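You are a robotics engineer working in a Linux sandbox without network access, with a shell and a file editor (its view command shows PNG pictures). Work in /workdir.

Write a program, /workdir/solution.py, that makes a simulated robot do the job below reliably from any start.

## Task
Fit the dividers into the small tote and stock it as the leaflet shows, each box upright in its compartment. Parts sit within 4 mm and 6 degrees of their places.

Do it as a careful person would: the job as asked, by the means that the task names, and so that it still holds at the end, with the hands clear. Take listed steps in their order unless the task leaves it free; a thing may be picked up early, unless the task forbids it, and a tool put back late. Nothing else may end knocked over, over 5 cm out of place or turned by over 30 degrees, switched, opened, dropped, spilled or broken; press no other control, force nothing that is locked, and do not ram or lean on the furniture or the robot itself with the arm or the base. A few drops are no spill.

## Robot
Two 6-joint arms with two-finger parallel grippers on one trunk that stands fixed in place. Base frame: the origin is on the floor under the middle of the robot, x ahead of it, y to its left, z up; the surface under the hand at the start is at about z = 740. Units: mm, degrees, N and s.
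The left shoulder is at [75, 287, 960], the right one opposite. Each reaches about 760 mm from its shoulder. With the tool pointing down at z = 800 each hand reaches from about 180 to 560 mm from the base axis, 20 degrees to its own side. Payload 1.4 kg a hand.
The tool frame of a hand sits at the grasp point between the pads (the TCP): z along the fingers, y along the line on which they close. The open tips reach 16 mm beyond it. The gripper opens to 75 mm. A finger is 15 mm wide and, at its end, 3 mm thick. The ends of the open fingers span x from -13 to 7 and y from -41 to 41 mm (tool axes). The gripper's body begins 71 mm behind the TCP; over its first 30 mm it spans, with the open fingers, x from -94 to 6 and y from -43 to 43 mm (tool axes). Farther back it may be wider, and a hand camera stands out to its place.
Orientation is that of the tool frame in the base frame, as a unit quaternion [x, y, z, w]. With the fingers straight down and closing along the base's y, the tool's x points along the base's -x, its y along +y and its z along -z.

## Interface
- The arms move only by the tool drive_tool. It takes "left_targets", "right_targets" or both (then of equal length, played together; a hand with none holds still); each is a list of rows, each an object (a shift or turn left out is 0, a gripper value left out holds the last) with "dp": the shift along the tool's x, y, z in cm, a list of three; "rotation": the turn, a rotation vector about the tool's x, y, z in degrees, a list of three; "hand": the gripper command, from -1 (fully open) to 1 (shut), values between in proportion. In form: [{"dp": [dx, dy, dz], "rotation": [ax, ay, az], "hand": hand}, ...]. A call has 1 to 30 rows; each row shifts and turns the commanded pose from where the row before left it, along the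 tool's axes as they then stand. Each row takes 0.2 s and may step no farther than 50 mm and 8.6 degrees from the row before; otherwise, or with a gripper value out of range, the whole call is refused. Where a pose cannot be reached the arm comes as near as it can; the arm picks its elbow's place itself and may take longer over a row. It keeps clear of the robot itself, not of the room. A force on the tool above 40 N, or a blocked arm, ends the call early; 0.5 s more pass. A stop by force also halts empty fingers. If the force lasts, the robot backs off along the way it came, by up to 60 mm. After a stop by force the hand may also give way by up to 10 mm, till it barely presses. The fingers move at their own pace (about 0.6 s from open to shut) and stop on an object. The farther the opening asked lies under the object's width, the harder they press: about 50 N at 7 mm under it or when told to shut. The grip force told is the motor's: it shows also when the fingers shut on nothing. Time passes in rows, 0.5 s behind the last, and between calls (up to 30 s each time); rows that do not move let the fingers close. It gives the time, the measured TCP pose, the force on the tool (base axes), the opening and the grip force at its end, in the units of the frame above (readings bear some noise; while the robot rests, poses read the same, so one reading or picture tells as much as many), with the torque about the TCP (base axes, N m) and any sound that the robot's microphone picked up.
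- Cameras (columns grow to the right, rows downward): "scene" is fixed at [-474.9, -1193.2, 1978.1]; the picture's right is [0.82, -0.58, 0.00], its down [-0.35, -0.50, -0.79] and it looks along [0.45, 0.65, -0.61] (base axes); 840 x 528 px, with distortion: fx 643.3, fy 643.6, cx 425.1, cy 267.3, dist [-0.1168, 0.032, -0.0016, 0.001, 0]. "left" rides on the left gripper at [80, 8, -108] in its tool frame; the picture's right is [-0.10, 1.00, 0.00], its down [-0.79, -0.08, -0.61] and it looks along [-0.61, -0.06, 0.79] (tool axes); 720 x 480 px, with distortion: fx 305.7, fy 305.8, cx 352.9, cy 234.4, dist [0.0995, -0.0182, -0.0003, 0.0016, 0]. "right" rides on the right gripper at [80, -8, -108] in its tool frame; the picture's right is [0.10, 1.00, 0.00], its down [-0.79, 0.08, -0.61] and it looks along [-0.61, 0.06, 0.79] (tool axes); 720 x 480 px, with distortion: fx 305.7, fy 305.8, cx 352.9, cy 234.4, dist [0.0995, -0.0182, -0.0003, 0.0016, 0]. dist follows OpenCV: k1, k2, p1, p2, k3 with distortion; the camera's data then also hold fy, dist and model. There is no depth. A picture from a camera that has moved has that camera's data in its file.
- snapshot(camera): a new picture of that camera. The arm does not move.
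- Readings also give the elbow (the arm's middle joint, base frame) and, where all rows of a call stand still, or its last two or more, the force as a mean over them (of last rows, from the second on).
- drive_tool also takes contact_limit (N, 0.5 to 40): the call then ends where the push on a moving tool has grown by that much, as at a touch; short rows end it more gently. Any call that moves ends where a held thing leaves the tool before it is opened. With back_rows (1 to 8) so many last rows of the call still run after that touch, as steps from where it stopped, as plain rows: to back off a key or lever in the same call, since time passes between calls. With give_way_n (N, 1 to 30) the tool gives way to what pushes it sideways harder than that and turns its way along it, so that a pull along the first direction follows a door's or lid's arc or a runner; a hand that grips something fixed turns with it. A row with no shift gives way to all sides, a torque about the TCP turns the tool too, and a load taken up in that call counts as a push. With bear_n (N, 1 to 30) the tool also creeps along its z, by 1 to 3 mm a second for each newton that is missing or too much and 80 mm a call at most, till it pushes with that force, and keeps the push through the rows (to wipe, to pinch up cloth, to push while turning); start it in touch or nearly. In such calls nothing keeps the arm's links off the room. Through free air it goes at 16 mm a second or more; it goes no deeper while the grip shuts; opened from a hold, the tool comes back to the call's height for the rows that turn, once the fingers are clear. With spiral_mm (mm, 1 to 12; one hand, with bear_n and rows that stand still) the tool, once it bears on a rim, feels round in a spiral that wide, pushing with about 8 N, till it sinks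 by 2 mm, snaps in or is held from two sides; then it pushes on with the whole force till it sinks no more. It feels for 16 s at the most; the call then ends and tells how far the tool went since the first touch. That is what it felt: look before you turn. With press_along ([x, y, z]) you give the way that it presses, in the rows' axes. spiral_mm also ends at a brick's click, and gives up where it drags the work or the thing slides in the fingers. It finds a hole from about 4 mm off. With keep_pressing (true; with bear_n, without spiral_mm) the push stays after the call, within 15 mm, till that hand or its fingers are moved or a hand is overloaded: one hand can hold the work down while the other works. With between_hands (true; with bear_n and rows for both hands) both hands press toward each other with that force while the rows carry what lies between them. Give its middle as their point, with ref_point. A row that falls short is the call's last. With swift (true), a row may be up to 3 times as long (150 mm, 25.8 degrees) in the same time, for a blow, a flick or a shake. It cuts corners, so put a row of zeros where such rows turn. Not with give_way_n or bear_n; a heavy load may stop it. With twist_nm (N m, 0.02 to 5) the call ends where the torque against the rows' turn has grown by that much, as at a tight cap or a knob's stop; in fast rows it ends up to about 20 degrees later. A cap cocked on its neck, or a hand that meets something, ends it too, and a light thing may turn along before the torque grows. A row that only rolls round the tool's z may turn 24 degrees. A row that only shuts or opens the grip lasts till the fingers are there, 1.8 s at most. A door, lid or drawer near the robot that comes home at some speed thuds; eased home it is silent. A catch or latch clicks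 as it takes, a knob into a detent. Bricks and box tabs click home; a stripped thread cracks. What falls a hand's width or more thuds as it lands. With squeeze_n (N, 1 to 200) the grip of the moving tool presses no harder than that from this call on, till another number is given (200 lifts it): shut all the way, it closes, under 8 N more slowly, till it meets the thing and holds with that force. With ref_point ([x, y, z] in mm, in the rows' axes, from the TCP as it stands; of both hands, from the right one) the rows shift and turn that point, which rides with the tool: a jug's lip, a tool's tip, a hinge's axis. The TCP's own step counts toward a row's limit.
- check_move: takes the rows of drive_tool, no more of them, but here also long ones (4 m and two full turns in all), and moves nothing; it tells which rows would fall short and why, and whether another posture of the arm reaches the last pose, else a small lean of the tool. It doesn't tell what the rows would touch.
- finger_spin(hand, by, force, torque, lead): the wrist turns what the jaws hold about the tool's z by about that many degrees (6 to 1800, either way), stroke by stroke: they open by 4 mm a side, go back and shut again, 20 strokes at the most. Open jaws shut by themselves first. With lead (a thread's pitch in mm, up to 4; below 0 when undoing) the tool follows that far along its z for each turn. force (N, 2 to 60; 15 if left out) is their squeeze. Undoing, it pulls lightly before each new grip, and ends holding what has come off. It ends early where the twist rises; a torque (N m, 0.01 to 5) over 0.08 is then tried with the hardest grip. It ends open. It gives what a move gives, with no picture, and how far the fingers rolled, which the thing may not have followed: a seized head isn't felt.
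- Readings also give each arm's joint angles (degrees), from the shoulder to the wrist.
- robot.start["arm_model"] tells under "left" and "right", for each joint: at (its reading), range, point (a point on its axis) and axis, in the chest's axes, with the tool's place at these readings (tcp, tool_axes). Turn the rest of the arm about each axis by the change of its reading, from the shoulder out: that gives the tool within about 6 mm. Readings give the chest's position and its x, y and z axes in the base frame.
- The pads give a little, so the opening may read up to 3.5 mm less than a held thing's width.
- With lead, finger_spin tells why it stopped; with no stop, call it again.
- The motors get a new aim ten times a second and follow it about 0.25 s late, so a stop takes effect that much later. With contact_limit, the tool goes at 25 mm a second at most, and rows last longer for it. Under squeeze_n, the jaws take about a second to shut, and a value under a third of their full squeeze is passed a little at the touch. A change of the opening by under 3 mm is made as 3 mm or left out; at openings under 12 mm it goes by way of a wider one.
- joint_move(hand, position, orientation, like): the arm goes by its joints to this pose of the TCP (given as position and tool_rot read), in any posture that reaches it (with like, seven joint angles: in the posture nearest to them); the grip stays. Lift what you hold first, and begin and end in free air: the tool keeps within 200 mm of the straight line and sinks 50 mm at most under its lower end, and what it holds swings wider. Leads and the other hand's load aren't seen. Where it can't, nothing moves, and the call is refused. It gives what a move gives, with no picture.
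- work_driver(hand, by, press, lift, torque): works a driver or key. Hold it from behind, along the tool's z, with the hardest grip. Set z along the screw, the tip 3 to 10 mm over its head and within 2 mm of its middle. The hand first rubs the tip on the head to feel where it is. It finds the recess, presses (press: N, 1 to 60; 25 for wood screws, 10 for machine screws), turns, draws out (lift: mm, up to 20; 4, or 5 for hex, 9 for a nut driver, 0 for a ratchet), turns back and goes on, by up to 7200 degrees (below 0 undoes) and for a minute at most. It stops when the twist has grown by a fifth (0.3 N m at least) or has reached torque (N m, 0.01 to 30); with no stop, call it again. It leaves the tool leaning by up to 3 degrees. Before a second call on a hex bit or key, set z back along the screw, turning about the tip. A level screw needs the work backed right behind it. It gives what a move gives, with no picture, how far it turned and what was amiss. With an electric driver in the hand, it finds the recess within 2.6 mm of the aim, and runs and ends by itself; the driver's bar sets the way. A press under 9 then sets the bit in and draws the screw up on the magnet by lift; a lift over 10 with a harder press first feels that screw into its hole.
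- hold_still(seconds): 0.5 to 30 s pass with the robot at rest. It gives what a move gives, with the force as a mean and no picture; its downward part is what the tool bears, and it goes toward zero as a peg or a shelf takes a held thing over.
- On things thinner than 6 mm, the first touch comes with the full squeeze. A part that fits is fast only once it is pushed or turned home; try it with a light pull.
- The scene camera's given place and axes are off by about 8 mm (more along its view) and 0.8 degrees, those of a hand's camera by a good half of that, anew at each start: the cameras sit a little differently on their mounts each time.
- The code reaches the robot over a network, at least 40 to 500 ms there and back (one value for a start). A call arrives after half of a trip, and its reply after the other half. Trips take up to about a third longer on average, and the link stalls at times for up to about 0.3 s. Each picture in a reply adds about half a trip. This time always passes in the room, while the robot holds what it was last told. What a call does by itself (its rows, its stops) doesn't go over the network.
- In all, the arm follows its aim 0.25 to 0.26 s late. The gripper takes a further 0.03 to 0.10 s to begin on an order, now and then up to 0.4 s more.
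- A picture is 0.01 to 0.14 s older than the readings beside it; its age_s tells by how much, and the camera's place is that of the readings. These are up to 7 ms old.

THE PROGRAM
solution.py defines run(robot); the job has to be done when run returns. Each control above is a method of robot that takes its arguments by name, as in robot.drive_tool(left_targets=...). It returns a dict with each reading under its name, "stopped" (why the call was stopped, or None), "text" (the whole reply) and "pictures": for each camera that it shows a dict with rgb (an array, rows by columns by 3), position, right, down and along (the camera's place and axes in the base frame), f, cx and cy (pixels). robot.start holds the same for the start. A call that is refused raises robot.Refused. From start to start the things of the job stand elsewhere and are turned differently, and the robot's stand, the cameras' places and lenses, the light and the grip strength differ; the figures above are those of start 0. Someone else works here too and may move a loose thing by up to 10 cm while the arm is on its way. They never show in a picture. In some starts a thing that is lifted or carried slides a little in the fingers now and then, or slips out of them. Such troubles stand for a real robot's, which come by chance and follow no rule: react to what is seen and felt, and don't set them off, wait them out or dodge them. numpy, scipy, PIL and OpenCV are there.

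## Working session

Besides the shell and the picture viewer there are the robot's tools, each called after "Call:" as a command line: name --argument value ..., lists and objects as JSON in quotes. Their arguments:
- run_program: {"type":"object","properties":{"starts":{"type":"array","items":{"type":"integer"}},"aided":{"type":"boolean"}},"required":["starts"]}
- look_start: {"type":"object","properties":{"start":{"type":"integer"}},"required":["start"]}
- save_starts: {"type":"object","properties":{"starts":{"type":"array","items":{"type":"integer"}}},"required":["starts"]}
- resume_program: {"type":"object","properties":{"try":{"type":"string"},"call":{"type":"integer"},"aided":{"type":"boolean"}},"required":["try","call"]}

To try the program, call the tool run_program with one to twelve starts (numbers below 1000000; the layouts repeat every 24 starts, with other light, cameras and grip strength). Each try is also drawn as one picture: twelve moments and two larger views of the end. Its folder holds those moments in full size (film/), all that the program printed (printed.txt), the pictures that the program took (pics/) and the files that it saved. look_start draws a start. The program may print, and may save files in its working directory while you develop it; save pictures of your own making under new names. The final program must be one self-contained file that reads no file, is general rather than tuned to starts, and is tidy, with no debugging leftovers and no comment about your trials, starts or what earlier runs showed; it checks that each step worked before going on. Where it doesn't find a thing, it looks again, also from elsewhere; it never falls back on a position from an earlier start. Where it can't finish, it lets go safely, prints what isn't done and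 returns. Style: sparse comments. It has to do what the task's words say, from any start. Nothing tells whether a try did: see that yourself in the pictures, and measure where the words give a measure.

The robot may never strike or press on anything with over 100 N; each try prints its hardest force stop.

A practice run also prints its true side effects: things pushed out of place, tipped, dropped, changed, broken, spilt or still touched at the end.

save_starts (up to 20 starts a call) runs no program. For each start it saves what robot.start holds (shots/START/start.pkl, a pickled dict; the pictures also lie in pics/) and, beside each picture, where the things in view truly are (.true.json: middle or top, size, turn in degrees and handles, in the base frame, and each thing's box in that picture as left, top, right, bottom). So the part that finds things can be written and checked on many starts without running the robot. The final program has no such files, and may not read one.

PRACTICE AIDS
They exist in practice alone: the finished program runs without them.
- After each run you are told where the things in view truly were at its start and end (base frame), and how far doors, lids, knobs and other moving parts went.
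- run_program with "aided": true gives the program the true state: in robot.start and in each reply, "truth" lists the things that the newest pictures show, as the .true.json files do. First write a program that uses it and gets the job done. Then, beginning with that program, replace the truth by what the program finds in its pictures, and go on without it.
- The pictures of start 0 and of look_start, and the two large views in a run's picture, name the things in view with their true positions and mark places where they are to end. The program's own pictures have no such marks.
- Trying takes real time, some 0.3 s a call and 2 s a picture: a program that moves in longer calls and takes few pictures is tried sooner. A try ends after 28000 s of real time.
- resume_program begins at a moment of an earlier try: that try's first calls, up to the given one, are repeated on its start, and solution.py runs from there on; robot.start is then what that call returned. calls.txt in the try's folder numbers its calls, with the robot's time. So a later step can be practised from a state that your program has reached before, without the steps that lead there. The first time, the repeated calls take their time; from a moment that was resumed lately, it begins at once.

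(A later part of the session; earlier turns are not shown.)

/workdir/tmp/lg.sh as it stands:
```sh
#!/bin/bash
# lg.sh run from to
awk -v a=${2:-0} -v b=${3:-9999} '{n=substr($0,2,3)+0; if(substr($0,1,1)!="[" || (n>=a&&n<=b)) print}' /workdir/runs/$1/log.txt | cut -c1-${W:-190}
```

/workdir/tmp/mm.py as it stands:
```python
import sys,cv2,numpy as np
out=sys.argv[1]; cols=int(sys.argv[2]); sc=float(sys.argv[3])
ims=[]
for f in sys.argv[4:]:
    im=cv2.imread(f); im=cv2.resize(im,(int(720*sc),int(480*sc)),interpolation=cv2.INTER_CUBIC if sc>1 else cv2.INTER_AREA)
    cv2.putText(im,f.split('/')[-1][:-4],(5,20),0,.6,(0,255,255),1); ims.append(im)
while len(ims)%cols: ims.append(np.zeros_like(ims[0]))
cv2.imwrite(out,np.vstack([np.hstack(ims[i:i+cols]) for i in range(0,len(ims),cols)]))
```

View /workdir/tmp/a.png

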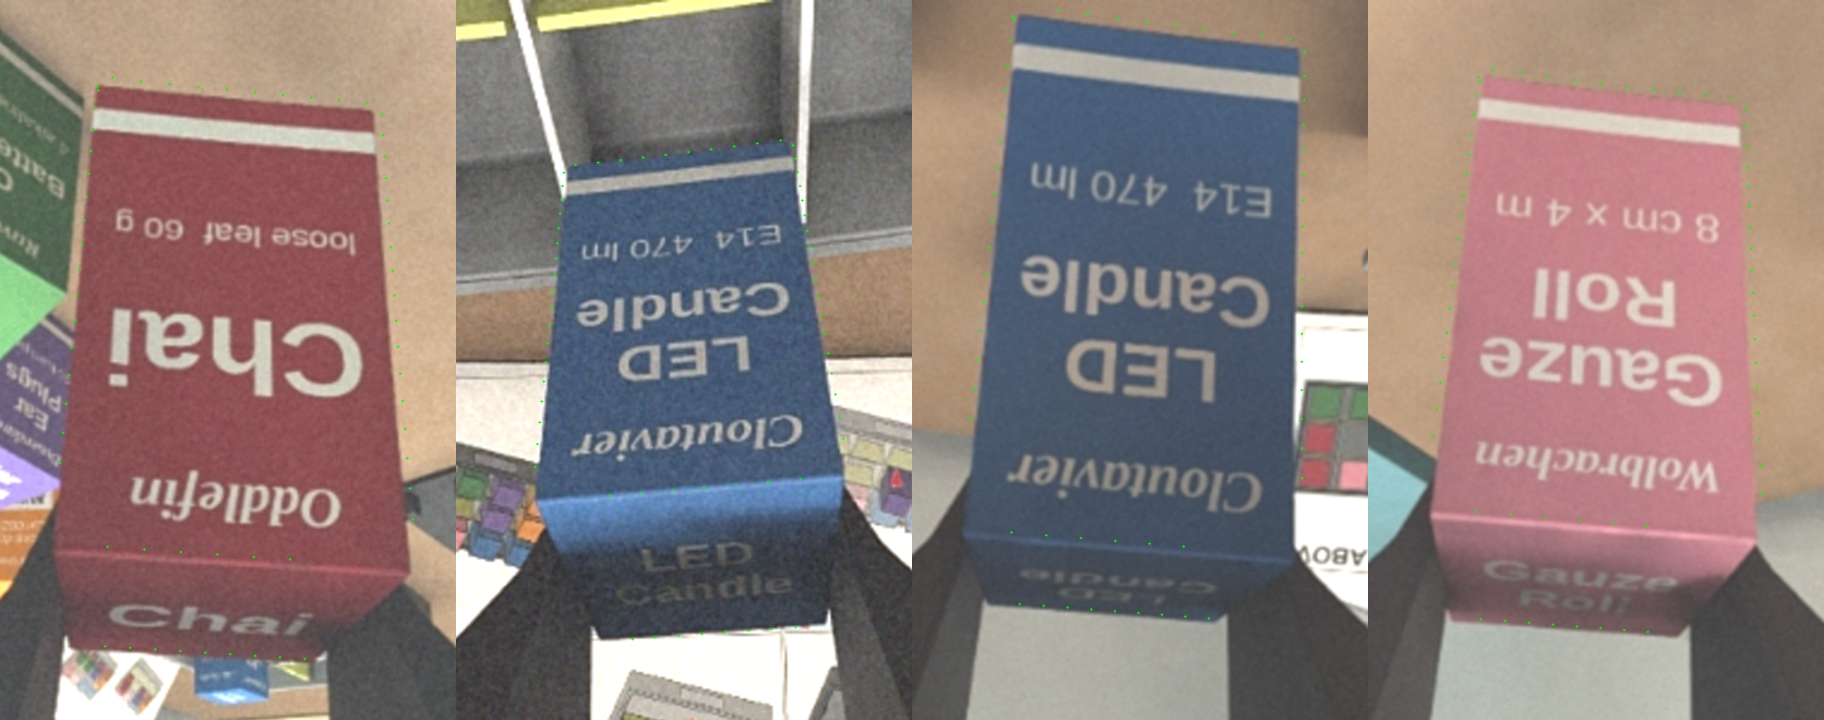

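```bash
cd /workdir && tmp/lg.sh 012_start0 116 132 | head -40; python tmp/mm.py tmp/a.png 2 1 runs/012_start0/v1{19,20,21,22}.jpg runs/012_start0/v01{6,7}.jpg; tmp/lg.sh 012_start22 36 49
```

```text
[116]   see r 0.8 pin0.97 lon0.95 sho0.88 sho*0.85 blu0.89 red0.97 lon0.86 tot0.90 lea1.00
[117]   see l 0.4 lon0.93 sho0.92 gre0.64 sho*0.97 lon0.97 blu0.98 tot0.91 lea1.00
[117]         review green 0.64 0.2 59 0.64 0.2 [ 0. -0.  0.  0.  0. -0.] False
[117] ends (56, 0, 0) [ 0.53 -1.86  3.7   0.53 -2.28  5.25]
[117] steer 1.31 [-0.62 -1.77 -4.47  0.34 -0.46  0.01]
[118]   see r 0.7 pin0.94 lon0.93 sho0.89 sho*0.87 blu0.95 red0.97 lon0.90 tot0.87 lea1.00
[119]   see l 0.6 lon0.92 sho0.90 gre0.64 sho*0.97 lon0.95 blu0.98 tot0.94 lea1.00
[119]         review green 0.64 0.2 59 0.64 0.2 [ 0. -0.  0.  0.  0. -0.] False
[119] ends (56, 0, 0) [ 0.47 -1.37  3.16  0.47 -2.05  3.5 ]
[119] steer 0.88 [-0.61 -1.39 -3.31  0.37 -0.1   0.08]
[120]   see r 0.9 pin0.94 lon0.96 sho0.82 sho*0.86 blu0.95 red0.99 lon0.90 tot0.96 lea1.00
[120]         review tote 0.79 0.0 193 0.96 0.93 [ 0.2 -1.3  0.   0.   0.  -0. ] True
[121]   see l 0.6 lon0.94 gre0.64 sho*1.00 lon0.93 blu0.92 tot0.93 lea1.00
[121]         review short 0.05 0.0 86 0.86 0.44 [-0.   0.6  1.5 -3.  -0.1  0.1] False
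[121]         review green 0.64 0.2 58 0.64 0.2 [ 0. -0.  0.  0.  0. -0.] False
[121]         forget short [ 456. -111.  774.] 0.05 25 1.0
[121] ends (36, 0, 0) [ 0.13 -0.43  1.95  0.13 -0.81  1.77]
[121] steer 0.54 [-0.57 -0.52 -1.78  0.13  0.05  0.08]
[122]   see r 0.8 pin1.00 lon0.89 sho*0.91 blu0.94 red0.92 lon0.87 tot0.94 lea1.00
[123]   see l 0.6 lon0.85 gre0.66 sho*0.93 lon0.93 blu0.93 tot0.90 lea1.00
[123]         review long 0.62 0.62 146 0.93 0.94 [-0.2 -2.7  2.4  3.1  0.   0. ] True
[123] ends (12, 0, 0) [-0.25 -0.56  2.19 -0.25 -0.41  2.12]
[123] steer 0.55 [-1.   -0.4  -1.93  0.08  0.02 -0.08]
[124]   see r 0.9 pin0.97 lon0.92 sho*0.71 blu0.89 red0.96 lon0.69 tot0.95 lea1.00
[125]   see l 0.4 lon0.86 gre0.67 sho*1.00 lon0.94 blu0.93 tot0.93 lea1.00
[125] ends (-2, 0, 0) [ 0.04 -0.25  2.34  0.04 -0.6   2.02]
[125] steer 0.67 [-0.8  -0.24 -2.04  0.2   0.09  0.03]
[125] home [ 0.04 -0.25  0.34  0.04 -0.6   0.02]
[126]   see l 0.7 lon0.88 gre0.65 sho0.97 lon0.65 blu0.93 tot0.95 lea1.00
[126]         review green 0.65 0.2 55 0.65 0.2 [ 0. -0.  0.  0.  0. -0.] False
[127]   see r 1.0 pin0.93 lon0.92 sho0.84 blu0.94 red0.92 lon0.95 tot0.91 lea1.00
[127]         review long 0.62 0.62 132 0.95 0.95 [-2.  -1.7  0.2 -3.5 -0.4 -0. ] True
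[127] SEATED [ 0.12 -0.42  0.19  0.12 -0.73 -0.37]
[128]   see r 0.8 ora1.00 pin0.86 lon0.66 gre0.77 pur0.98 gre0.95 blu0.95 red0.94 lon0.69 ora0.83 tot0.81 lea1.00
[128]         review pink 0.16 0.12 117 0.86 0.8 [ 3.4  1.1  0.   0.   0.  -0.1] True
[129]   see r 0.6 lon1.00 sho0.64 blu1.00 sho0.92 red1.00 lon0.79 blu0.97 lea1.00 tot1.00
[130]   see r 0.6 ora0.89 pin0.85 lon0.89 gre0.75 sho0.78 pur0.94 pur0.83 red0.88 lon0.76 ora0.75 lea1.00 gre1.00 tot0.99 blu0.78
[130]         review long 0.51 0.51 41 0.76 0.76 [-0.   1.1  0.4  1.6  0.2 -0.2] True
[131]   see r 0.7 ora0.95 pin0.81 lon0.93 sho0.94 sho0.96 red0.84 lon0.93 blu0.97 ora0.88 lea1.00 tot0.99 blu0.95
[132]   see l 0.5 red0.71 sho0.78 blu0.89 lea1.00
[ 36]   see l 0.9 ora0.97 blu0.64 tot0.76 lon*0.98 sho0.88 gre0.56 ora0.94 lea0.95 sho0.86 sho0.88
[ 36]         review blue 0.64 0.5 78 0.64 0.5 [-0. -0. -0.  0.  0.  0.] False
[ 37]   see r 0.2 tot0.82 lon*0.89 lea0.77 lon0.93
[ 37] ends (12, 0, 0) [ 0.73 -0.46  1.35  0.73 -0.49  1.46]
[ 37] steer 0.36 [ 0.31 -0.4  -1.57  0.05 -0.02 -0.01]
[ 38]   see l 0.6 ora0.88 blu0.60 tot0.74 lon*0.97 sho0.87 gre0.53 ora0.93 lea0.95 sho0.83 sho0.91
[ 38]         review blue 0.6 0.5 78 0.6 0.5 [-0. -0. -0.  0.  0.  0.] False
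[ 39]   see r 0.3 tot0.89 lon*0.91 lea0.76 lon0.90
[ 39] ends (-2, 0, 0) [-0.1  -0.19  0.4  -0.09 -0.66  1.33]
[ 39] steer 0.38 [-0.13 -0.47 -0.86 -0.02 -0.18  0.1 ]
[ 39] home [-0.1  -0.19 -1.6  -0.09 -0.66 -0.67]
[ 40]   see r 0.5 tot0.85 lon1.00 sho0.85 lea1.00 sho0.32 lon0.94
[ 41]   see l 0.6 ora1.00 blu0.64 tot0.71 lon0.97 sho0.84 gre0.60 ora0.95 lea0.98 sho0.83 sho0.87
[ 41]         review blue 0.64 0.53 76 0.64 0.53 [-0. -0. -0.  0.  0.  0.] False
[ 41] SEATED [-0.25 -0.73 -3.03 -0.24 -0.64 -0.69]
[ 42]   see r 0.9 gre0.86 tot1.00 pur0.83 ora0.82 lea1.00 pur0.96 red0.71 pin0.86 blu1.00
[ 42]         review leaflet 0.65 0.16 104 1.0 1.0 [-9.  -6.3  0.   0.   0.   1. ] True
[ 42]         new blue [ 461. -253.] 0.98 0.95 81.0 0.94 0.53 0.3 True
[ 43]   see r 1.0 ora1.00 blu0.88 tot0.98 lon0.99 sho0.90 pur1.00 gre0.93 ora0.95 lea0.99 sho0.82 sho0.79 red0.67 lon0.97 blu0.78
[ 43]         review blue 0.54 0.33 117 0.88 0.75 [ 1.2 -1.5  0.   0.   0.   0.7] True
[ 43]         review long 0.53 0.53 168 0.99 0.99 [ 0.3 -0.8  0.8  0.   0.3  0.2] True
[ 43]         review red 0.67 0.25 36 0.75 0.44 [-0.1  3.7  0.   0.   0.   2.1] False
[ 44]   see r 0.3 gre0.98 pur1.00 ora0.88 lea1.00 pur0.95 red0.83 pin0.83
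[ 45]   see r 0.3 gre0.90 red0.98
[ 46]   see l 0.7 blu0.98 tot0.80 lon1.00 sho0.82 lea1.00 sho0.76 sho0.76 lon0.47
[ 46]         review long 0.47 0.39 62 0.47 0.39 [ 0. -0.  0.  0.  0.  0.] False
[ 47]   see l 0.8 blu0.85 tot0.98 lon1.00 sho0.88 lea0.98 sho0.80 sho0.80 red0.27 lon0.81
[ 47]         review short 0.68 0.28 142 0.8 0.79 [-2.9  0.   0.   0.   0.   0.2] True
[ 47]         review red 0.27 0.11 51 0.27 0.11 [ 0. -0.  0.  0.  0.  0.] False
[ 48]   see l 0.4 ora0.92 tot0.87 lon0.77 sho0.81 gre0.94 lea1.00 sho0.68 sho0.82 lon0.86
[ 49]   see l 0.3 tot0.70 sho0.92 lea1.00 sho0.79 sho0.86 red0.82
[ 49] MOVE long right 0.01 [ -3.   0.  23.   0. 180.   0.] [210.37   2.5  776.09] [400.75  -8.37 774.01]
  File "solution.py", line 1613, in do
    if not self.advance():
           ~~~~~~~~~~~~^^
  File "solution.py", line 1586, in advance
    self.carry(move)
    ~~~~~~~~~~^^^^^^
  File "solution.py", line 1537, in carry
    (self.set_box if thing.kind in BOXES else self.insert)(arm, place())
    ~~~~~~~~~~~~~~~~~~~~~~~~~~~~~~~~~~~~~~~~~~~~~~~~~~~~~~^^^^^^^^^^^^^^
  File "solution.py", line 1446, in set_box
    stage(5, (1.5, 1.5, 2.5, 1, 1, 2), 4)
    ~~~~~^^^^^^^^^^^^^^^^^^^^^^^^^^^^^^^^
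  File "solution.py", line 1441, in stage
    raise Mishap(f"the {box.kind} box does not go down to its place")
<run_path>.Mishap: the pink box does not go down to its place

During handling of the above exception, another exception occurred:

Traceback (most recent call last):
  File "solution.py", line 1696, in run
    _run(_Recorder(robot))
    ~~~~^^^^^^^^^^^^^^^^^^
  File "solution.py", line 1628, in run
    Job(robot).do()
    ~~~~~~~~~~~~~^^
  File "solution.py", line 1619, in do
    self.recover()
    ~~~~~~~~~~~~^^
  File "solution.py", line 1592, in recover
    raise RuntimeError("held")
RuntimeError: held
```

View /workdir/tmp/a.png

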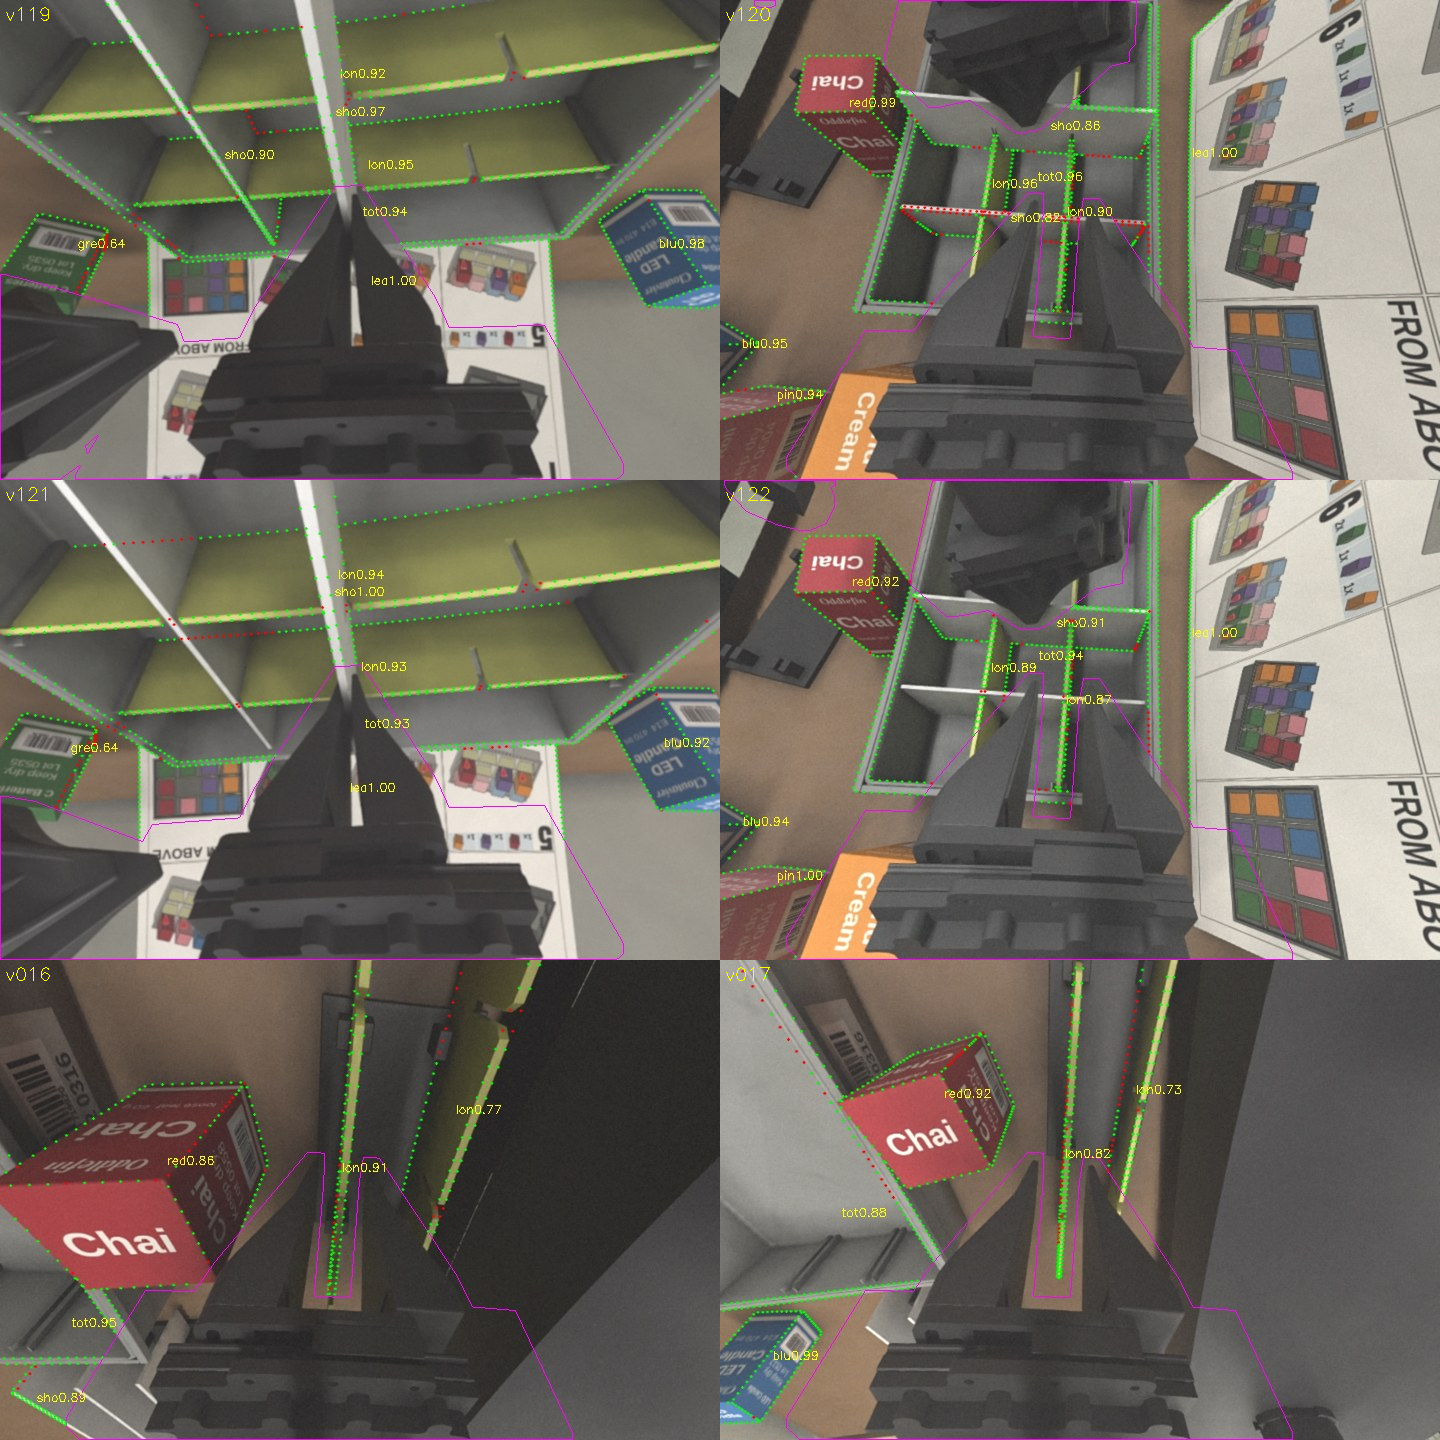

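```bash
cd /workdir && cat build.sh && wc -l mod/*.py && cat mod/a_geom.py mod/b_kin.py mod/c_shapes.py
```

```text
#!/bin/bash
cd /workdir; cat mod/[a-y]_*.py $1 mod/z_debug.py > solution.py; python -c "import ast;ast.parse(open('solution.py').read())"; wc -l solution.py
   84 mod/a_geom.py
   79 mod/b_kin.py
   97 mod/c_shapes.py
  130 mod/d_view.py
  169 mod/e_model.py
  317 mod/f_world.py
  151 mod/g_arm.py
  110 mod/h_job.py
  197 mod/i_plan.py
  296 mod/j_do.py
   72 mod/z_debug.py
 1702 total
"""Fits the dividers into the small tote and stocks it as the leaflet shows.

Units are mm and degrees. Poses are 4x4 matrices; a twist is (shift, rotation vector).
One Kalman filter holds the errors of both arms and the poses of all things; each
picture of a hand camera corrects it by fitting the things' edges.
"""
import collections
import itertools

import cv2
import numpy as np
from scipy.spatial.transform import Rotation

RNG = np.random.default_rng(0)
X, Y, Z = np.eye(3)


# ---------------------------------------------------------------- geometry

def norm(v):
    return np.linalg.norm(v, axis=-1)


def skew(v):
    return np.cross(np.eye(3), np.asarray(v, float)[..., None, :])


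def pose(position=(0, 0, 0), rotation=np.eye(3)):
    T = np.zeros(np.broadcast_shapes(np.shape(position)[:-1], np.shape(rotation)[:-2]) + (4, 4))
    T[..., :3, :3], T[..., :3, 3], T[..., 3, 3] = rotation, position, 1
    return T


def shift(x=0, y=0, z=0):
    return pose(np.stack(np.broadcast_arrays(x, y, z), -1))


def turn(axis, angle):
    a, K = np.radians(angle)[..., None, None], skew(axis)
    return pose(rotation=np.eye(3) + np.sin(a) * K + (1 - np.cos(a)) * K @ K)


def from_twist(v):
    v = np.asarray(v, float)
    return pose(v[..., :3], Rotation.from_rotvec(v[..., 3:], degrees=True).as_matrix())


def to_twist(T):
    return np.concatenate([T[..., :3, 3], Rotation.from_matrix(T[..., :3, :3]).as_rotvec(degrees=True)], -1)


def inverse(T):
    R = np.swapaxes(T[..., :3, :3], -1, -2)
    return pose(-(R @ T[..., :3, 3:])[..., 0], R)


def apply(T, points):
    return points @ np.swapaxes(T[..., :3, :3], -1, -2) + T[..., None, :3, 3]


def adjoint(T):
    R = T[:3, :3]
    return np.block([[R, np.radians(skew(T[:3, 3]) @ R)], [np.zeros((3, 3)), R]])


def heading(T):
    return np.degrees(np.arctan2(T[..., 1, 0], T[..., 0, 0]))


def wrap(angle, period):
    return (angle + period / 2) % period - period / 2


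def grid(*axes):
    return np.array(list(itertools.product(*axes)), float)


def spread(a, b, step):
    """Points along the line from a to b, clear of its ends."""
    a, b = np.asarray(a, float), np.asarray(b, float)
    n = max(1, round(norm(b - a) / step))
    return a + (np.arange(n)[:, None] + 0.5) / n * (b - a)


# ---------------------------------------------------------------- the arms' build

LOW = np.array([-148, -88, 22, -88, 2, -118.0])
HIGH = np.array([173, 118, 175, 88, 178, 118.0])
TCP = shift(44, 0, 166.3)
FRICTION = np.array([0.3, 0.7, 0.45, 0.3, 0.32, 0.36])
AXES = np.array([Z, Y, Y, Y, X, Z])
MASSES = [(1.3, (0, 0, 132)), (1.0, (-30, 0, 122)), (0.45, (0, 0, 37)), (0.35, (0, 0, 0)), (0.7, (8, 0, 70))]


def joint_axes(sign):
    return AXES * np.array([sign, 1, 1, 1, sign, sign])[:, None]


def link_frames(sign, q):
    """The frames behind each joint; sign is 1 for the right arm and -1 for the left."""
    steps = [(60, -300 * sign, 960), (20, 0, 0), (0, 0, 264), (-60, 0, 245), (0, 0, 74), (0, 0, 0)]
    q = q - np.array([0, 0, 0, 0, 90, 0])
    T, frames = np.eye(4), []
    for j, axis in enumerate(joint_axes(sign)):
        T = T @ pose(steps[j]) @ turn(axis, q[..., j])
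        frames.append(T)
    return np.stack(frames, -3)


def with_tool(frames):
    return np.concatenate([frames, frames[..., 5:, :, :] @ TCP], -3)


def forward(sign, q):
    return link_frames(sign, q)[..., 5, :, :] @ TCP


def solve_joints(sign, T):
    """Joint angles for a tool pose, elbow up; NaN out of reach."""
    wrist = (T @ inverse(TCP))[..., :3, 3] - [60, -300 * sign, 960]
    swing = np.degrees(np.arctan2(wrist[..., 1], wrist[..., 0]))
    M = turn(Z, -swing) @ T
    lean = np.arctan2(M[..., 0, 2], M[..., 2, 2]) % (2 * np.pi)
    out = norm(wrist[..., :2]) - 20 - 74 * np.sin(lean)
    up = wrist[..., 2] - 74 * np.cos(lean)
    upper, fore = 264, np.hypot(60, 245)
    cos = (out ** 2 + up ** 2 - upper ** 2 - fore ** 2) / (2 * upper * fore)
    bend = np.arccos(np.where(abs(cos) < 1, cos, np.nan))
    shoulder = np.arctan2(out, up) - np.arctan2(fore * np.sin(bend), upper + fore * np.cos(bend))
    elbow = bend + np.arctan2(60, 245)
    return np.degrees(np.stack([
        sign * np.radians(swing), shoulder, elbow, lean - shoulder - elbow,
        np.pi / 2 - sign * np.arcsin(np.clip(M[..., 1, 2], -1, 1)),
        sign * np.arctan2(M[..., 1, 0], M[..., 1, 1])], -1))


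def joint_margin(q):
    """Degrees to the nearest joint limit, or half the mm of reach that are left."""
    slack = 516 * (1 - np.cos(np.radians(q[..., 2] - 13.8) / 2)) - 1.3
    return np.nan_to_num(np.minimum(np.minimum(q - LOW, HIGH - q).min(-1), slack / 2), nan=-99)


def joint_twists(sign, frames):
    """The twist of the tool for one degree of each joint, as columns."""
    axes = (frames[:, :3, :3] @ joint_axes(sign)[..., None])[..., 0]
    return np.hstack([np.radians(np.cross(frames[:, :3, 3], axes)), axes]).T


def gravity_torques(sign, q):
    frames = link_frames(sign, q)
    axes = (frames[..., :3, :3] @ joint_axes(sign)[..., None])[..., 0]
    torques = np.zeros(np.shape(q))
    for link, (mass, middle) in enumerate(MASSES, 1):
        levers = apply(frames[..., link, :, :], np.array([middle])) - frames[..., :link + 1, :3, 3]
        torques[..., :link + 1] += (np.cross(levers, -9.81e-3 * mass * Z) * axes[..., :link + 1, :]).sum(-1)
    return torques


def pointing(yaw, pitch):
    """Tool orientation: straight down, then tipped by pitch toward yaw."""
    return turn(Z, yaw) @ turn(Y, 180 - np.asarray(pitch, float))


# ---------------------------------------------------------------- shapes

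TABLE = 740
WORK_AREA = np.array([[110, -780], [920, 700]])


class Shape:
    """Solids that block and hide, edge points to fit, and skin points whose tint tells the kind."""

    def __init__(self, size, tint, edges, skin, solids=None, step=5):
        self.half = np.array(size, float) / 2
        self.tint = tint
        self.solids = solids or [(np.eye(4), self.half)]
        rows = [(p, (b - a) / norm(b - a), n, m) for a, b, n, m in edges for p in spread(a, b, step)]
        self.edges = np.array(rows)  # point, direction and the normals of the two faces
        self.skin, self.skin_normals = np.array(skin, float).reshape(-1, 2, 3).transpose(1, 0, 2)


CORNERS = grid((-1, 1), (-1, 1), (-1, 1))


def block_edges(size):
    half = np.array(size) / 2
    return [((s * u + t * v - w) * half, (s * u + t * v + w) * half, s * u, t * v)
            for u, v, w in ((X, Y, Z), (Y, Z, X), (Z, X, Y)) for s in (-1, 1) for t in (-1, 1)]


def outline(T, width, depth):
    ring = apply(T, np.array([[-1, -1, 0], [1, -1, 0], [1, 1, 0], [-1, 1, 0]]) * [width / 2, depth / 2, 0])
    return [(ring[k - 1], ring[k], T[:3, 2], T[:3, 2]) for k in range(4)]


def box_shape(tint, height):
    size = np.array([52, 52, height])
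    skin = [((s * w + a * u + b * v) * size / 2, s * w)
            for u, v, w in ((X, Y, Z), (Y, Z, X), (Z, X, Y)) for s in (-1, 1)
            for a, b in grid(*[np.linspace(-0.8, 0.8, 4)] * 2)]
    return Shape(size, tint, block_edges(size), skin)


def divider_shape(tint, length):
    size = (length, 3, 60)
    return Shape(size, tint, block_edges(size),
                 [(p, Z) for p in spread((-length / 2, 0, 30), (length / 2, 0, 30), 7)])


def tote_shape():
    walls = [(shift(x=s * 101), np.array([4, 155, 35])) for s in (-1, 1)]
    walls += [(shift(y=s * 151), np.array([105, 4, 35])) for s in (-1, 1)]
    walls += [(shift(x, y, -3), np.array([7, 4, 32])) for x, y in grid((-32.8, 32.8), (-143, 143))]
    rim = outline(shift(z=35), 210, 310) + outline(shift(z=35), 194, 294)
    skin = [((x, y, 35), Z) for x, y in grid(np.linspace(-85, 85, 5), np.linspace(-135, 135, 7))]
    return Shape((210, 310, 70), "grey", rim, skin, walls)


def leaflet_shape():
    face = shift(z=-128) @ turn(Y, -60) @ shift(x=154.5)
    prop = shift(x=190, z=-128) @ turn(Y, -120) @ shift(x=95)
    skin = [(p, face[:3, 2]) for p in apply(face, grid(np.linspace(-140, 140, 7), np.linspace(-200, 200, 9), [0]))]
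    solids = [(face @ shift(z=-2), np.array([150.5, 211, 2])), (prop, np.array([95, 211, 2]))]
    return Shape((300, 422, 256), "white", outline(face, 301, 422), skin, solids)


def fingers_shape():
    """The outline of the open fingers as the hand's camera sees it."""
    line = np.array([(-31.3, 37.5, -19), (-18.9, 37.5, 0), (-6.1, 37.5, 14.8), (5.25, 37.5, 14.8),
                     (5.25, 40.2, 14.8), (6.65, 44.2, -13.9), (7.7, 56.2, -45)])
    edges = [(a * mirror, b * mirror, X, X) for mirror in ((1, 1, 1), (1, -1, 1)) for a, b in zip(line, line[1:])]
    return Shape((1, 1, 1), None, edges, [], step=2)


DIVIDERS = ("long", "short")
BOXES = {"blue": 96, "pink": 94, "red": 92, "orange": 88, "purple": 86, "green": 84}
SHAPES = {colour: box_shape("rose" if colour in ("pink", "red") else colour, height)
          for colour, height in BOXES.items()}
SHAPES.update({"tote": tote_shape(), "leaflet": leaflet_shape(), "fingers": fingers_shape(),
               "long": divider_shape("yellow", 292), "short": divider_shape("streak", 192)})

# The leaflet's plan in the tote's frame (x away from the robot, y to its left), in its order of steps.
FLOOR = -31
ROWS = [(65.7, ("blue", "blue", "pink", "red")),
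        (0, ("orange", "purple", None, "red")),
        (-65.7, ("orange", "purple", "green", "green"))]
STEPS = [[("long", shift(x, 0, FLOOR + 30) @ turn(Z, 90)) for x in (32.8, -32.8)],
         [("short", shift(0, y, FLOOR + 30)) for y in (-74.25, 0, 74.25)]]
STEPS += [[(colour, shift(x, y, FLOOR + BOXES[colour] / 2))
           for colour, y in zip(colours, (111.4, 37.1, -37.1, -111.4)) if colour] for x, colours in ROWS]


def finger_points(opening, side):
    """Points on the skin of one finger, in the tool frame."""
    levels = [(15, -7, 3), (8, -13, 4), (0, -19, 5), (-7, -24, 6), (-14, -29, 7), (-26, -40, 12),
              (-38, -58, 17), (-52, -94, 24), (-64, -94, 26)]
    return np.array([(x, side * (opening / 2 + y), z) for z, far, thick in levels
                     for x in np.linspace(7, far, 2 + (7 - far) // 14) for y in (0, thick)])
```

```bash
cd /workdir && cat mod/d_view.py mod/e_model.py
```

```text
# ---------------------------------------------------------------- pictures

TABLE_TINT = np.array([128, 108, 90], np.float32)
TINTS = {"blue": (130, 155, 0.15), "purple": (50, 95, 0.13), "rose": (-14, 22, 0.2), "orange": (-66, -40, 0.42),
         "yellow": (-102, -68, 0.16), "green": (-152, -108, 0.15)}


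class Lens:
    def __init__(self, picture):
        self.focal = np.array([picture["f"], picture.get("fy", picture["f"])])
        self.centre = np.array([picture["cx"] - 0.25, picture["cy"] - 0.4])
        self.dist = np.array(picture.get("dist", np.zeros(5)), float)
        self.size = np.array(picture["rgb"].shape[1::-1])

    def pixels(self, points):
        z = np.maximum(points[..., 2], 1.0)
        x, y = points[..., 0] / z, points[..., 1] / z
        r = np.minimum(x * x + y * y, 2.4)
        k1, k2, p1, p2 = self.dist[:4]
        gain = 1 + k1 * r + k2 * r * r + 2 * p1 * y + 2 * p2 * x
        return np.stack([x * gain + p2 * r, y * gain + p1 * r], -1) * self.focal + self.centre

    def rays(self, pixels):
        K = np.array([[self.focal[0], 0, self.centre[0]], [0, self.focal[1], self.centre[1]], [0, 0, 1]])
        flat = cv2.undistortPoints(pixels.astype(float)[:, None], K, self.dist)[:, 0]
        return np.column_stack([flat, np.ones(len(flat))])

    def cover(self, parts, grow, rim=0):
        """The part of the picture that these convex point sets take up, and a rim around the picture."""
        mask = np.zeros(self.size[::-1], np.uint8)
        mask[[0, -1]] = mask[:, [0, -1]] = rim > 0
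        for part in parts:
            part = part[part[:, 2] > 0.2 * norm(part)]
            if len(part) > 2:
                cv2.fillConvexPoly(mask, cv2.convexHull(self.pixels(part).round().astype(np.int32)), 1)
        return cv2.dilate(mask, np.ones((2 * grow + 1,) * 2, np.uint8)) > 0

    def locate(self, points, covered, uv=None):
        """Whole pixels (rows, columns) of points in the camera's frame, and which of them are in clear view."""
        uv = self.pixels(points) if uv is None else uv
        inside = (points[..., 2] > 20) & ((uv > 3) & (uv < self.size - 4)).all(-1)
        u, v = np.moveaxis(np.where(inside[..., None], uv + 0.5, 0).astype(int), -1, 0)
        return (v, u), inside & ~covered[v, u]


def hidden(eye, points, solids):
    """Which points lie behind one of the solids."""
    behind = np.zeros(np.broadcast_shapes(np.shape(eye)[:-1] + (1,), points.shape[:-1]), bool)
    for T, half in solids:
        back = inverse(T)
        start = apply(back, eye[..., None, :])
        way = apply(back, points) - start + 1e-9
        a, b = (0.4 - half - start) / way, (half - 0.4 - start) / way
        enter, leave = np.minimum(a, b).max(-1), np.maximum(a, b).min(-1)
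        behind |= (enter < leave) & (enter < 1) & (leave > 0)
    return behind


class View:
    """One picture, white-balanced on the table top, with its edges and tints."""

    def __init__(self, rgb, lens, covered, table_tint):
        self.lens, self.covered = lens, covered
        self.rgb = (rgb + 1.0).astype(np.float32) * (TABLE_TINT / table_tint).astype(np.float32)
        soft = cv2.GaussianBlur(self.rgb, (0, 0), 1.0)
        self.redness, blueness = np.log(soft[..., 0] / soft[..., 1]), np.log(soft[..., 2] / soft[..., 1])
        hue, chroma = np.degrees(np.arctan2(blueness, self.redness)), np.hypot(self.redness, blueness)
        self.tints = {name: (hue > a) & (hue < b) & (chroma > least) for name, (a, b, least) in TINTS.items()}
        light = self.rgb.min(2)
        ridge = cv2.morphologyEx(light, cv2.MORPH_TOPHAT, np.ones((13, 13), np.uint8))
        streak = (ridge > 22) & (light > 125) & (chroma < 0.13)
        self.tints.update(grey=(chroma < 0.11) & (light > 55), white=(chroma < 0.16) & (light > 105),
                          streak=cv2.dilate(streak.astype(np.uint8), np.ones((3, 3), np.uint8)) > 0)
        dx, dy = (cv2.Sobel(soft, -1, *order) for order in ((1, 0), (0, 1)))
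        edges = cv2.Canny(dx.astype(np.int16), dy.astype(np.int16), 20, 40, L2gradient=True) > 0
        across = np.degrees(np.arctan2(2 * (dx * dy).sum(2), (dx * dx - dy * dy).sum(2))) / 2
        self.distance = np.array([
            cv2.distanceTransform((~edges | (abs(wrap(across - k * 22.5, 180)) > 18)).astype(np.uint8), cv2.DIST_L2, 3)
            for k in range(8)])

    def edge_score(self, poses, edges, tolerance):
        """How well the edge points lie on like edges of the picture, for each pose in the camera's frame."""
        points, eye = edges[:, 0], inverse(poses)[:, :3, 3]
        facing = np.any([eye @ n.T > (points * n).sum(1) for n in (edges[:, 2], edges[:, 3])], 0)
        seen = apply(poses, points)
        uv = self.lens.pixels(seen)
        (v, u), clear = self.lens.locate(seen, self.covered, uv)
        along = self.lens.pixels(apply(poses, points + edges[:, 1])) - uv
        sector = np.round(np.arctan2(along[..., 0], -along[..., 1]) * 8 / np.pi).astype(int) % 8
        return ((0.6 - np.minimum(self.distance[sector, v, u] / tolerance, 1)) * (clear & facing)).sum(-1)

    def skin(self, poses, shape):
        """For each pose: which skin points are in view, and which show the shape's tint."""
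        facing = ((inverse(poses)[..., None, :3, 3] - shape.skin) * shape.skin_normals).sum(-1) > 10
        at, clear = self.lens.locate(apply(poses, shape.skin), self.covered)
        return clear & facing, self.tints[shape.tint][at]

    def edge_offsets(self, T, edges, reach):
        """Pixels from each edge point to the picture's edge beside it, and their rates by the twist of T."""
        points, directions = edges[:, 0], edges[:, 1]
        seen = apply(T, points)
        uv = self.lens.pixels(seen)
        rates = np.stack([self.lens.pixels(seen + 0.01 * axis) - uv for axis in T[:3, :3].T], -1) / 0.01
        along = (rates @ directions[..., None])[..., 0]
        along /= norm(along)[:, None] + 1e-9
        across = along[:, ::-1] * [1, -1]
        steps = np.arange(-reach - 1, reach + 1.01, 0.5)
        profile = 0
        for k in (-1.5, 0, 1.5):
            xy = (uv[:, None] + steps[:, None] * across[:, None] + k * along[:, None]).astype(np.float32)
            profile += cv2.remap(self.rgb, xy, None, cv2.INTER_CUBIC, borderMode=cv2.BORDER_REPLICATE) / 3
        slope = norm(profile[:, 2:] - profile[:, :-2])
        before, here, after = slope[:, :-2], slope[:, 1:-1], slope[:, 2:]
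        peak = (here > before) & (here >= after) & (here > 7)
        offsets = np.where(peak, steps[2:-2] + 0.25 * (before - after) / np.minimum(before - 2 * here + after, -1e-6), 99)
        best = np.argmax(peak * np.sqrt(here) / (1 + (3 * offsets / reach) ** 2), 1)
        rates = (across[:, None] @ rates)[:, 0]
        return offsets[np.arange(len(best)), best], np.hstack([rates, np.radians(np.cross(points, rates))])


def climb(score, guesses, sigma, tolerance, count):
    """Narrows a crowd of guesses down to the best, with an ever tighter tolerance in pixels."""
    for _ in range(5):
        best = guesses[np.argsort(-score(guesses, max(tolerance, 3)))[:count // 25]]
        guesses = best[RNG.integers(len(best), size=count)] + RNG.normal(size=(count, len(sigma))) * sigma
        guesses[:len(best)] = best
        sigma, tolerance = sigma * 0.55, tolerance * 0.7
    return guesses[np.argmax(score(guesses, 3))]


# ---------------------------------------------------------------- what is known of the arms and the things

ON_TABLE = (1, 1, 0, 0, 0, 1)
DRIFT = 0.15
PLAY = np.array([0.12, 0.04, 0.04, 0.05, 0.05, 0.05])


class Filter:
    """A Kalman filter over slots of six numbers each."""

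    def __init__(self, slots):
        self.x, self.P = np.zeros(6 * slots), np.zeros((6 * slots, 6 * slots))
        self.unused = [slice(6 * k, 6 * k + 6) for k in range(slots)]

    def take(self, sigma):
        slot = self.unused.pop()
        self.reset(slot, sigma)
        return slot

    def copy(self):
        return self.x.copy(), self.P.copy()

    def restore(self, copy):
        self.x[:], self.P[:] = copy

    def scale(self, slot, factor):
        self.x[slot] *= factor
        self.P[slot] *= factor
        self.P[:, slot] *= factor

    def loosen(self, slot, sigma):
        self.P[slot, slot] += np.diag(np.ones(6) * np.square(sigma))

    def reset(self, slot, sigma):
        self.scale(slot, 0)
        self.loosen(slot, sigma)


class Body:
    """A frame of uncertain pose, on the table or riding on a parent."""

    def __init__(self, state, parent, anchor, sigma):
        self.state, self.parent, self.anchor, self.slot = state, parent, anchor, state.take(sigma)

    def local(self):
        return self.anchor @ from_twist(self.state.x[self.slot])

    def pose(self):
        return self.parent.pose() @ self.local() if self.parent else self.local()

    def jacobian(self):
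        J = self.parent.jacobian() if self.parent else np.zeros((6, len(self.state.x)))
        J[:, self.slot] += adjoint(self.pose())
        return J

    def attach(self, parent, anchor, sigma):
        self.parent, self.anchor = parent, anchor
        self.state.reset(self.slot, sigma)

    def loosen(self, sigma):
        self.state.loosen(self.slot, sigma)


class Thing(Body):
    def __init__(self, state, kind, parent, anchor, sigma):
        super().__init__(state, parent, anchor, sigma)
        self.kind, self.shape = kind, SHAPES[kind]

    @property
    def upright(self):
        return self.parent is None

    def solids(self, T=None):
        T = self.pose() if T is None else T
        return [(T @ local, half) for local, half in self.shape.solids]


def ball_row(link, a, b, radius):
    count = 1 + int(np.ceil(norm(np.subtract(b, a)) / radius))
    return [(link, *p, radius) for p in np.linspace(a, b, count)]


class Limb:
    """An arm's true pose as a function of its joint readings, and its camera."""

    def __init__(self, state, side, start):
        self.state, self.side, self.sign = state, side, 1 if side == "right" else -1
        self.offsets, self.drift, self.flex = (state.take(s) for s in ((1.5, 2, 2, 3, 3, 3), DRIFT, 0.3))
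        self.stand = Body(state, None, shift(60, -300 * self.sign, 960), (6, 6, 5, 0.8, 1.2, 1.2))
        self.q = self.joints_read(start)
        self.opening = start[side + "_opening"]
        picture = start["pictures"][side]
        self.lens = Lens(picture)
        self.camera = Body(state, self, inverse(forward(self.sign, self.q)) @ self.camera_read(picture),
                           (6, 6, 8, 0.7, 0.7, 0.7))
        self.fingers, self.finger_fits = Thing(state, "fingers", self, np.eye(4), (0.4, 0.3, 0.4, 0.2, 0.2, 0.2)), 0
        self.table_tints = []
        self.held = None
        lens_y = -8 * self.sign
        rows = ball_row(1, (0, 0, 0), (0, 0, 264), 48) + ball_row(2, (-30, 0, 30), (-60, 0, 245), 44)
        rows += ball_row(3, (0, 0, 20), (0, 0, 74), 36) + ball_row(3, (-70, 0, 74), (0, 0, 74), 36)
        rows += ball_row(6, (-44, 0, -160), (-44, 0, -100), 32)
        for x in (-80, -55, -30, -6):
            rows += ball_row(6, (x, -34, -79), (x, 34, -79), 17)
        rows += ball_row(6, (0, lens_y, -122), (66, lens_y, -122), 8) + [(6, 88, lens_y, -121, 21)]
        self.links, self.balls = np.array(rows)[:, 0].astype(int), np.array(rows)[:, 1:]

    def joints_read(self, reply):
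        """The joint readings, refined by the finer reading of the tool's pose."""
        q = np.delete(reply[self.side + "_joint angles"], 2)
        tool = pose(reply[self.side + "_position"], Rotation.from_quat(reply[self.side + "_tool_rot"]).as_matrix())
        T = forward(self.sign, q)
        J = adjoint(inverse(T)) @ joint_twists(self.sign, link_frames(self.sign, q))
        weights = np.repeat([0.1, 0.06], 3) ** -2.0
        return q + np.linalg.solve(J.T * weights @ J + np.eye(6) / 0.05 ** 2,
                                   J.T * weights @ to_twist(inverse(T) @ tool))

    @staticmethod
    def camera_read(picture):
        axes = np.column_stack([picture["right"], picture["down"], picture["along"]])
        return pose(picture["position"], Rotation.from_matrix(axes).as_matrix())

    def moved_to(self, q):
        change = abs(q - self.q)
        kept = np.exp(-norm(change) / 40)
        self.state.scale(self.drift, kept)
        self.state.loosen(self.drift, np.hypot(DRIFT * np.sqrt(1 - kept ** 2), PLAY * np.minimum(change / 0.3, 1)))
        self.q = q

    def errors(self, q):
        x = self.state.x
        return x[self.offsets] + x[self.drift] + x[self.flex] * gravity_torques(self.sign, q)

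    def footing(self):
        return self.stand.pose() @ inverse(self.stand.anchor)

    def frames(self, q):
        """The true frames of the links and, last, of the tool."""
        return with_tool(self.footing() @ link_frames(self.sign, q + self.errors(q)))

    def pose(self, q=None):
        return self.frames(self.q if q is None else q)[..., 6, :, :]

    def jacobian(self):
        J = self.stand.jacobian()
        J[:, self.offsets] = J[:, self.drift] = joint_twists(self.sign, self.frames(self.q)[:6])
        J[:, self.flex] = J[:, self.offsets] * gravity_torques(self.sign, self.q)
        return J

    def joints_for(self, T):
        """The readings at which the tool truly has this pose; NaN out of reach."""
        true = solve_joints(self.sign, inverse(self.footing()) @ T)
        return true - self.errors(true - self.state.x[self.offsets])

    def ball_centres(self, frames):
        return apply(frames[..., self.links, :, :], self.balls[:, None, :3])[..., 0, :]

    def outline(self, camera):
        """Convex point sets that make up the arm, for masking it in a picture of that camera."""
        frames = inverse(camera.pose()) @ self.frames(self.q)
        parts = [apply(frames[6], finger_points(self.opening, side)) for side in (-1, 1)]
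        parts.append(apply(frames[6], grid(np.linspace(-94, 10, 4), np.linspace(-48, 48, 5), (-64, -90))))
        shell = grid(*[(-1, 0, 1)] * 3)
        shell /= np.maximum(norm(shell), 1)[:, None]
        return parts + [centre + radius * shell
                        for link, centre, radius in zip(self.links, self.ball_centres(frames), self.balls[:, 3])
                        if camera is not self.camera or link < 3]
```

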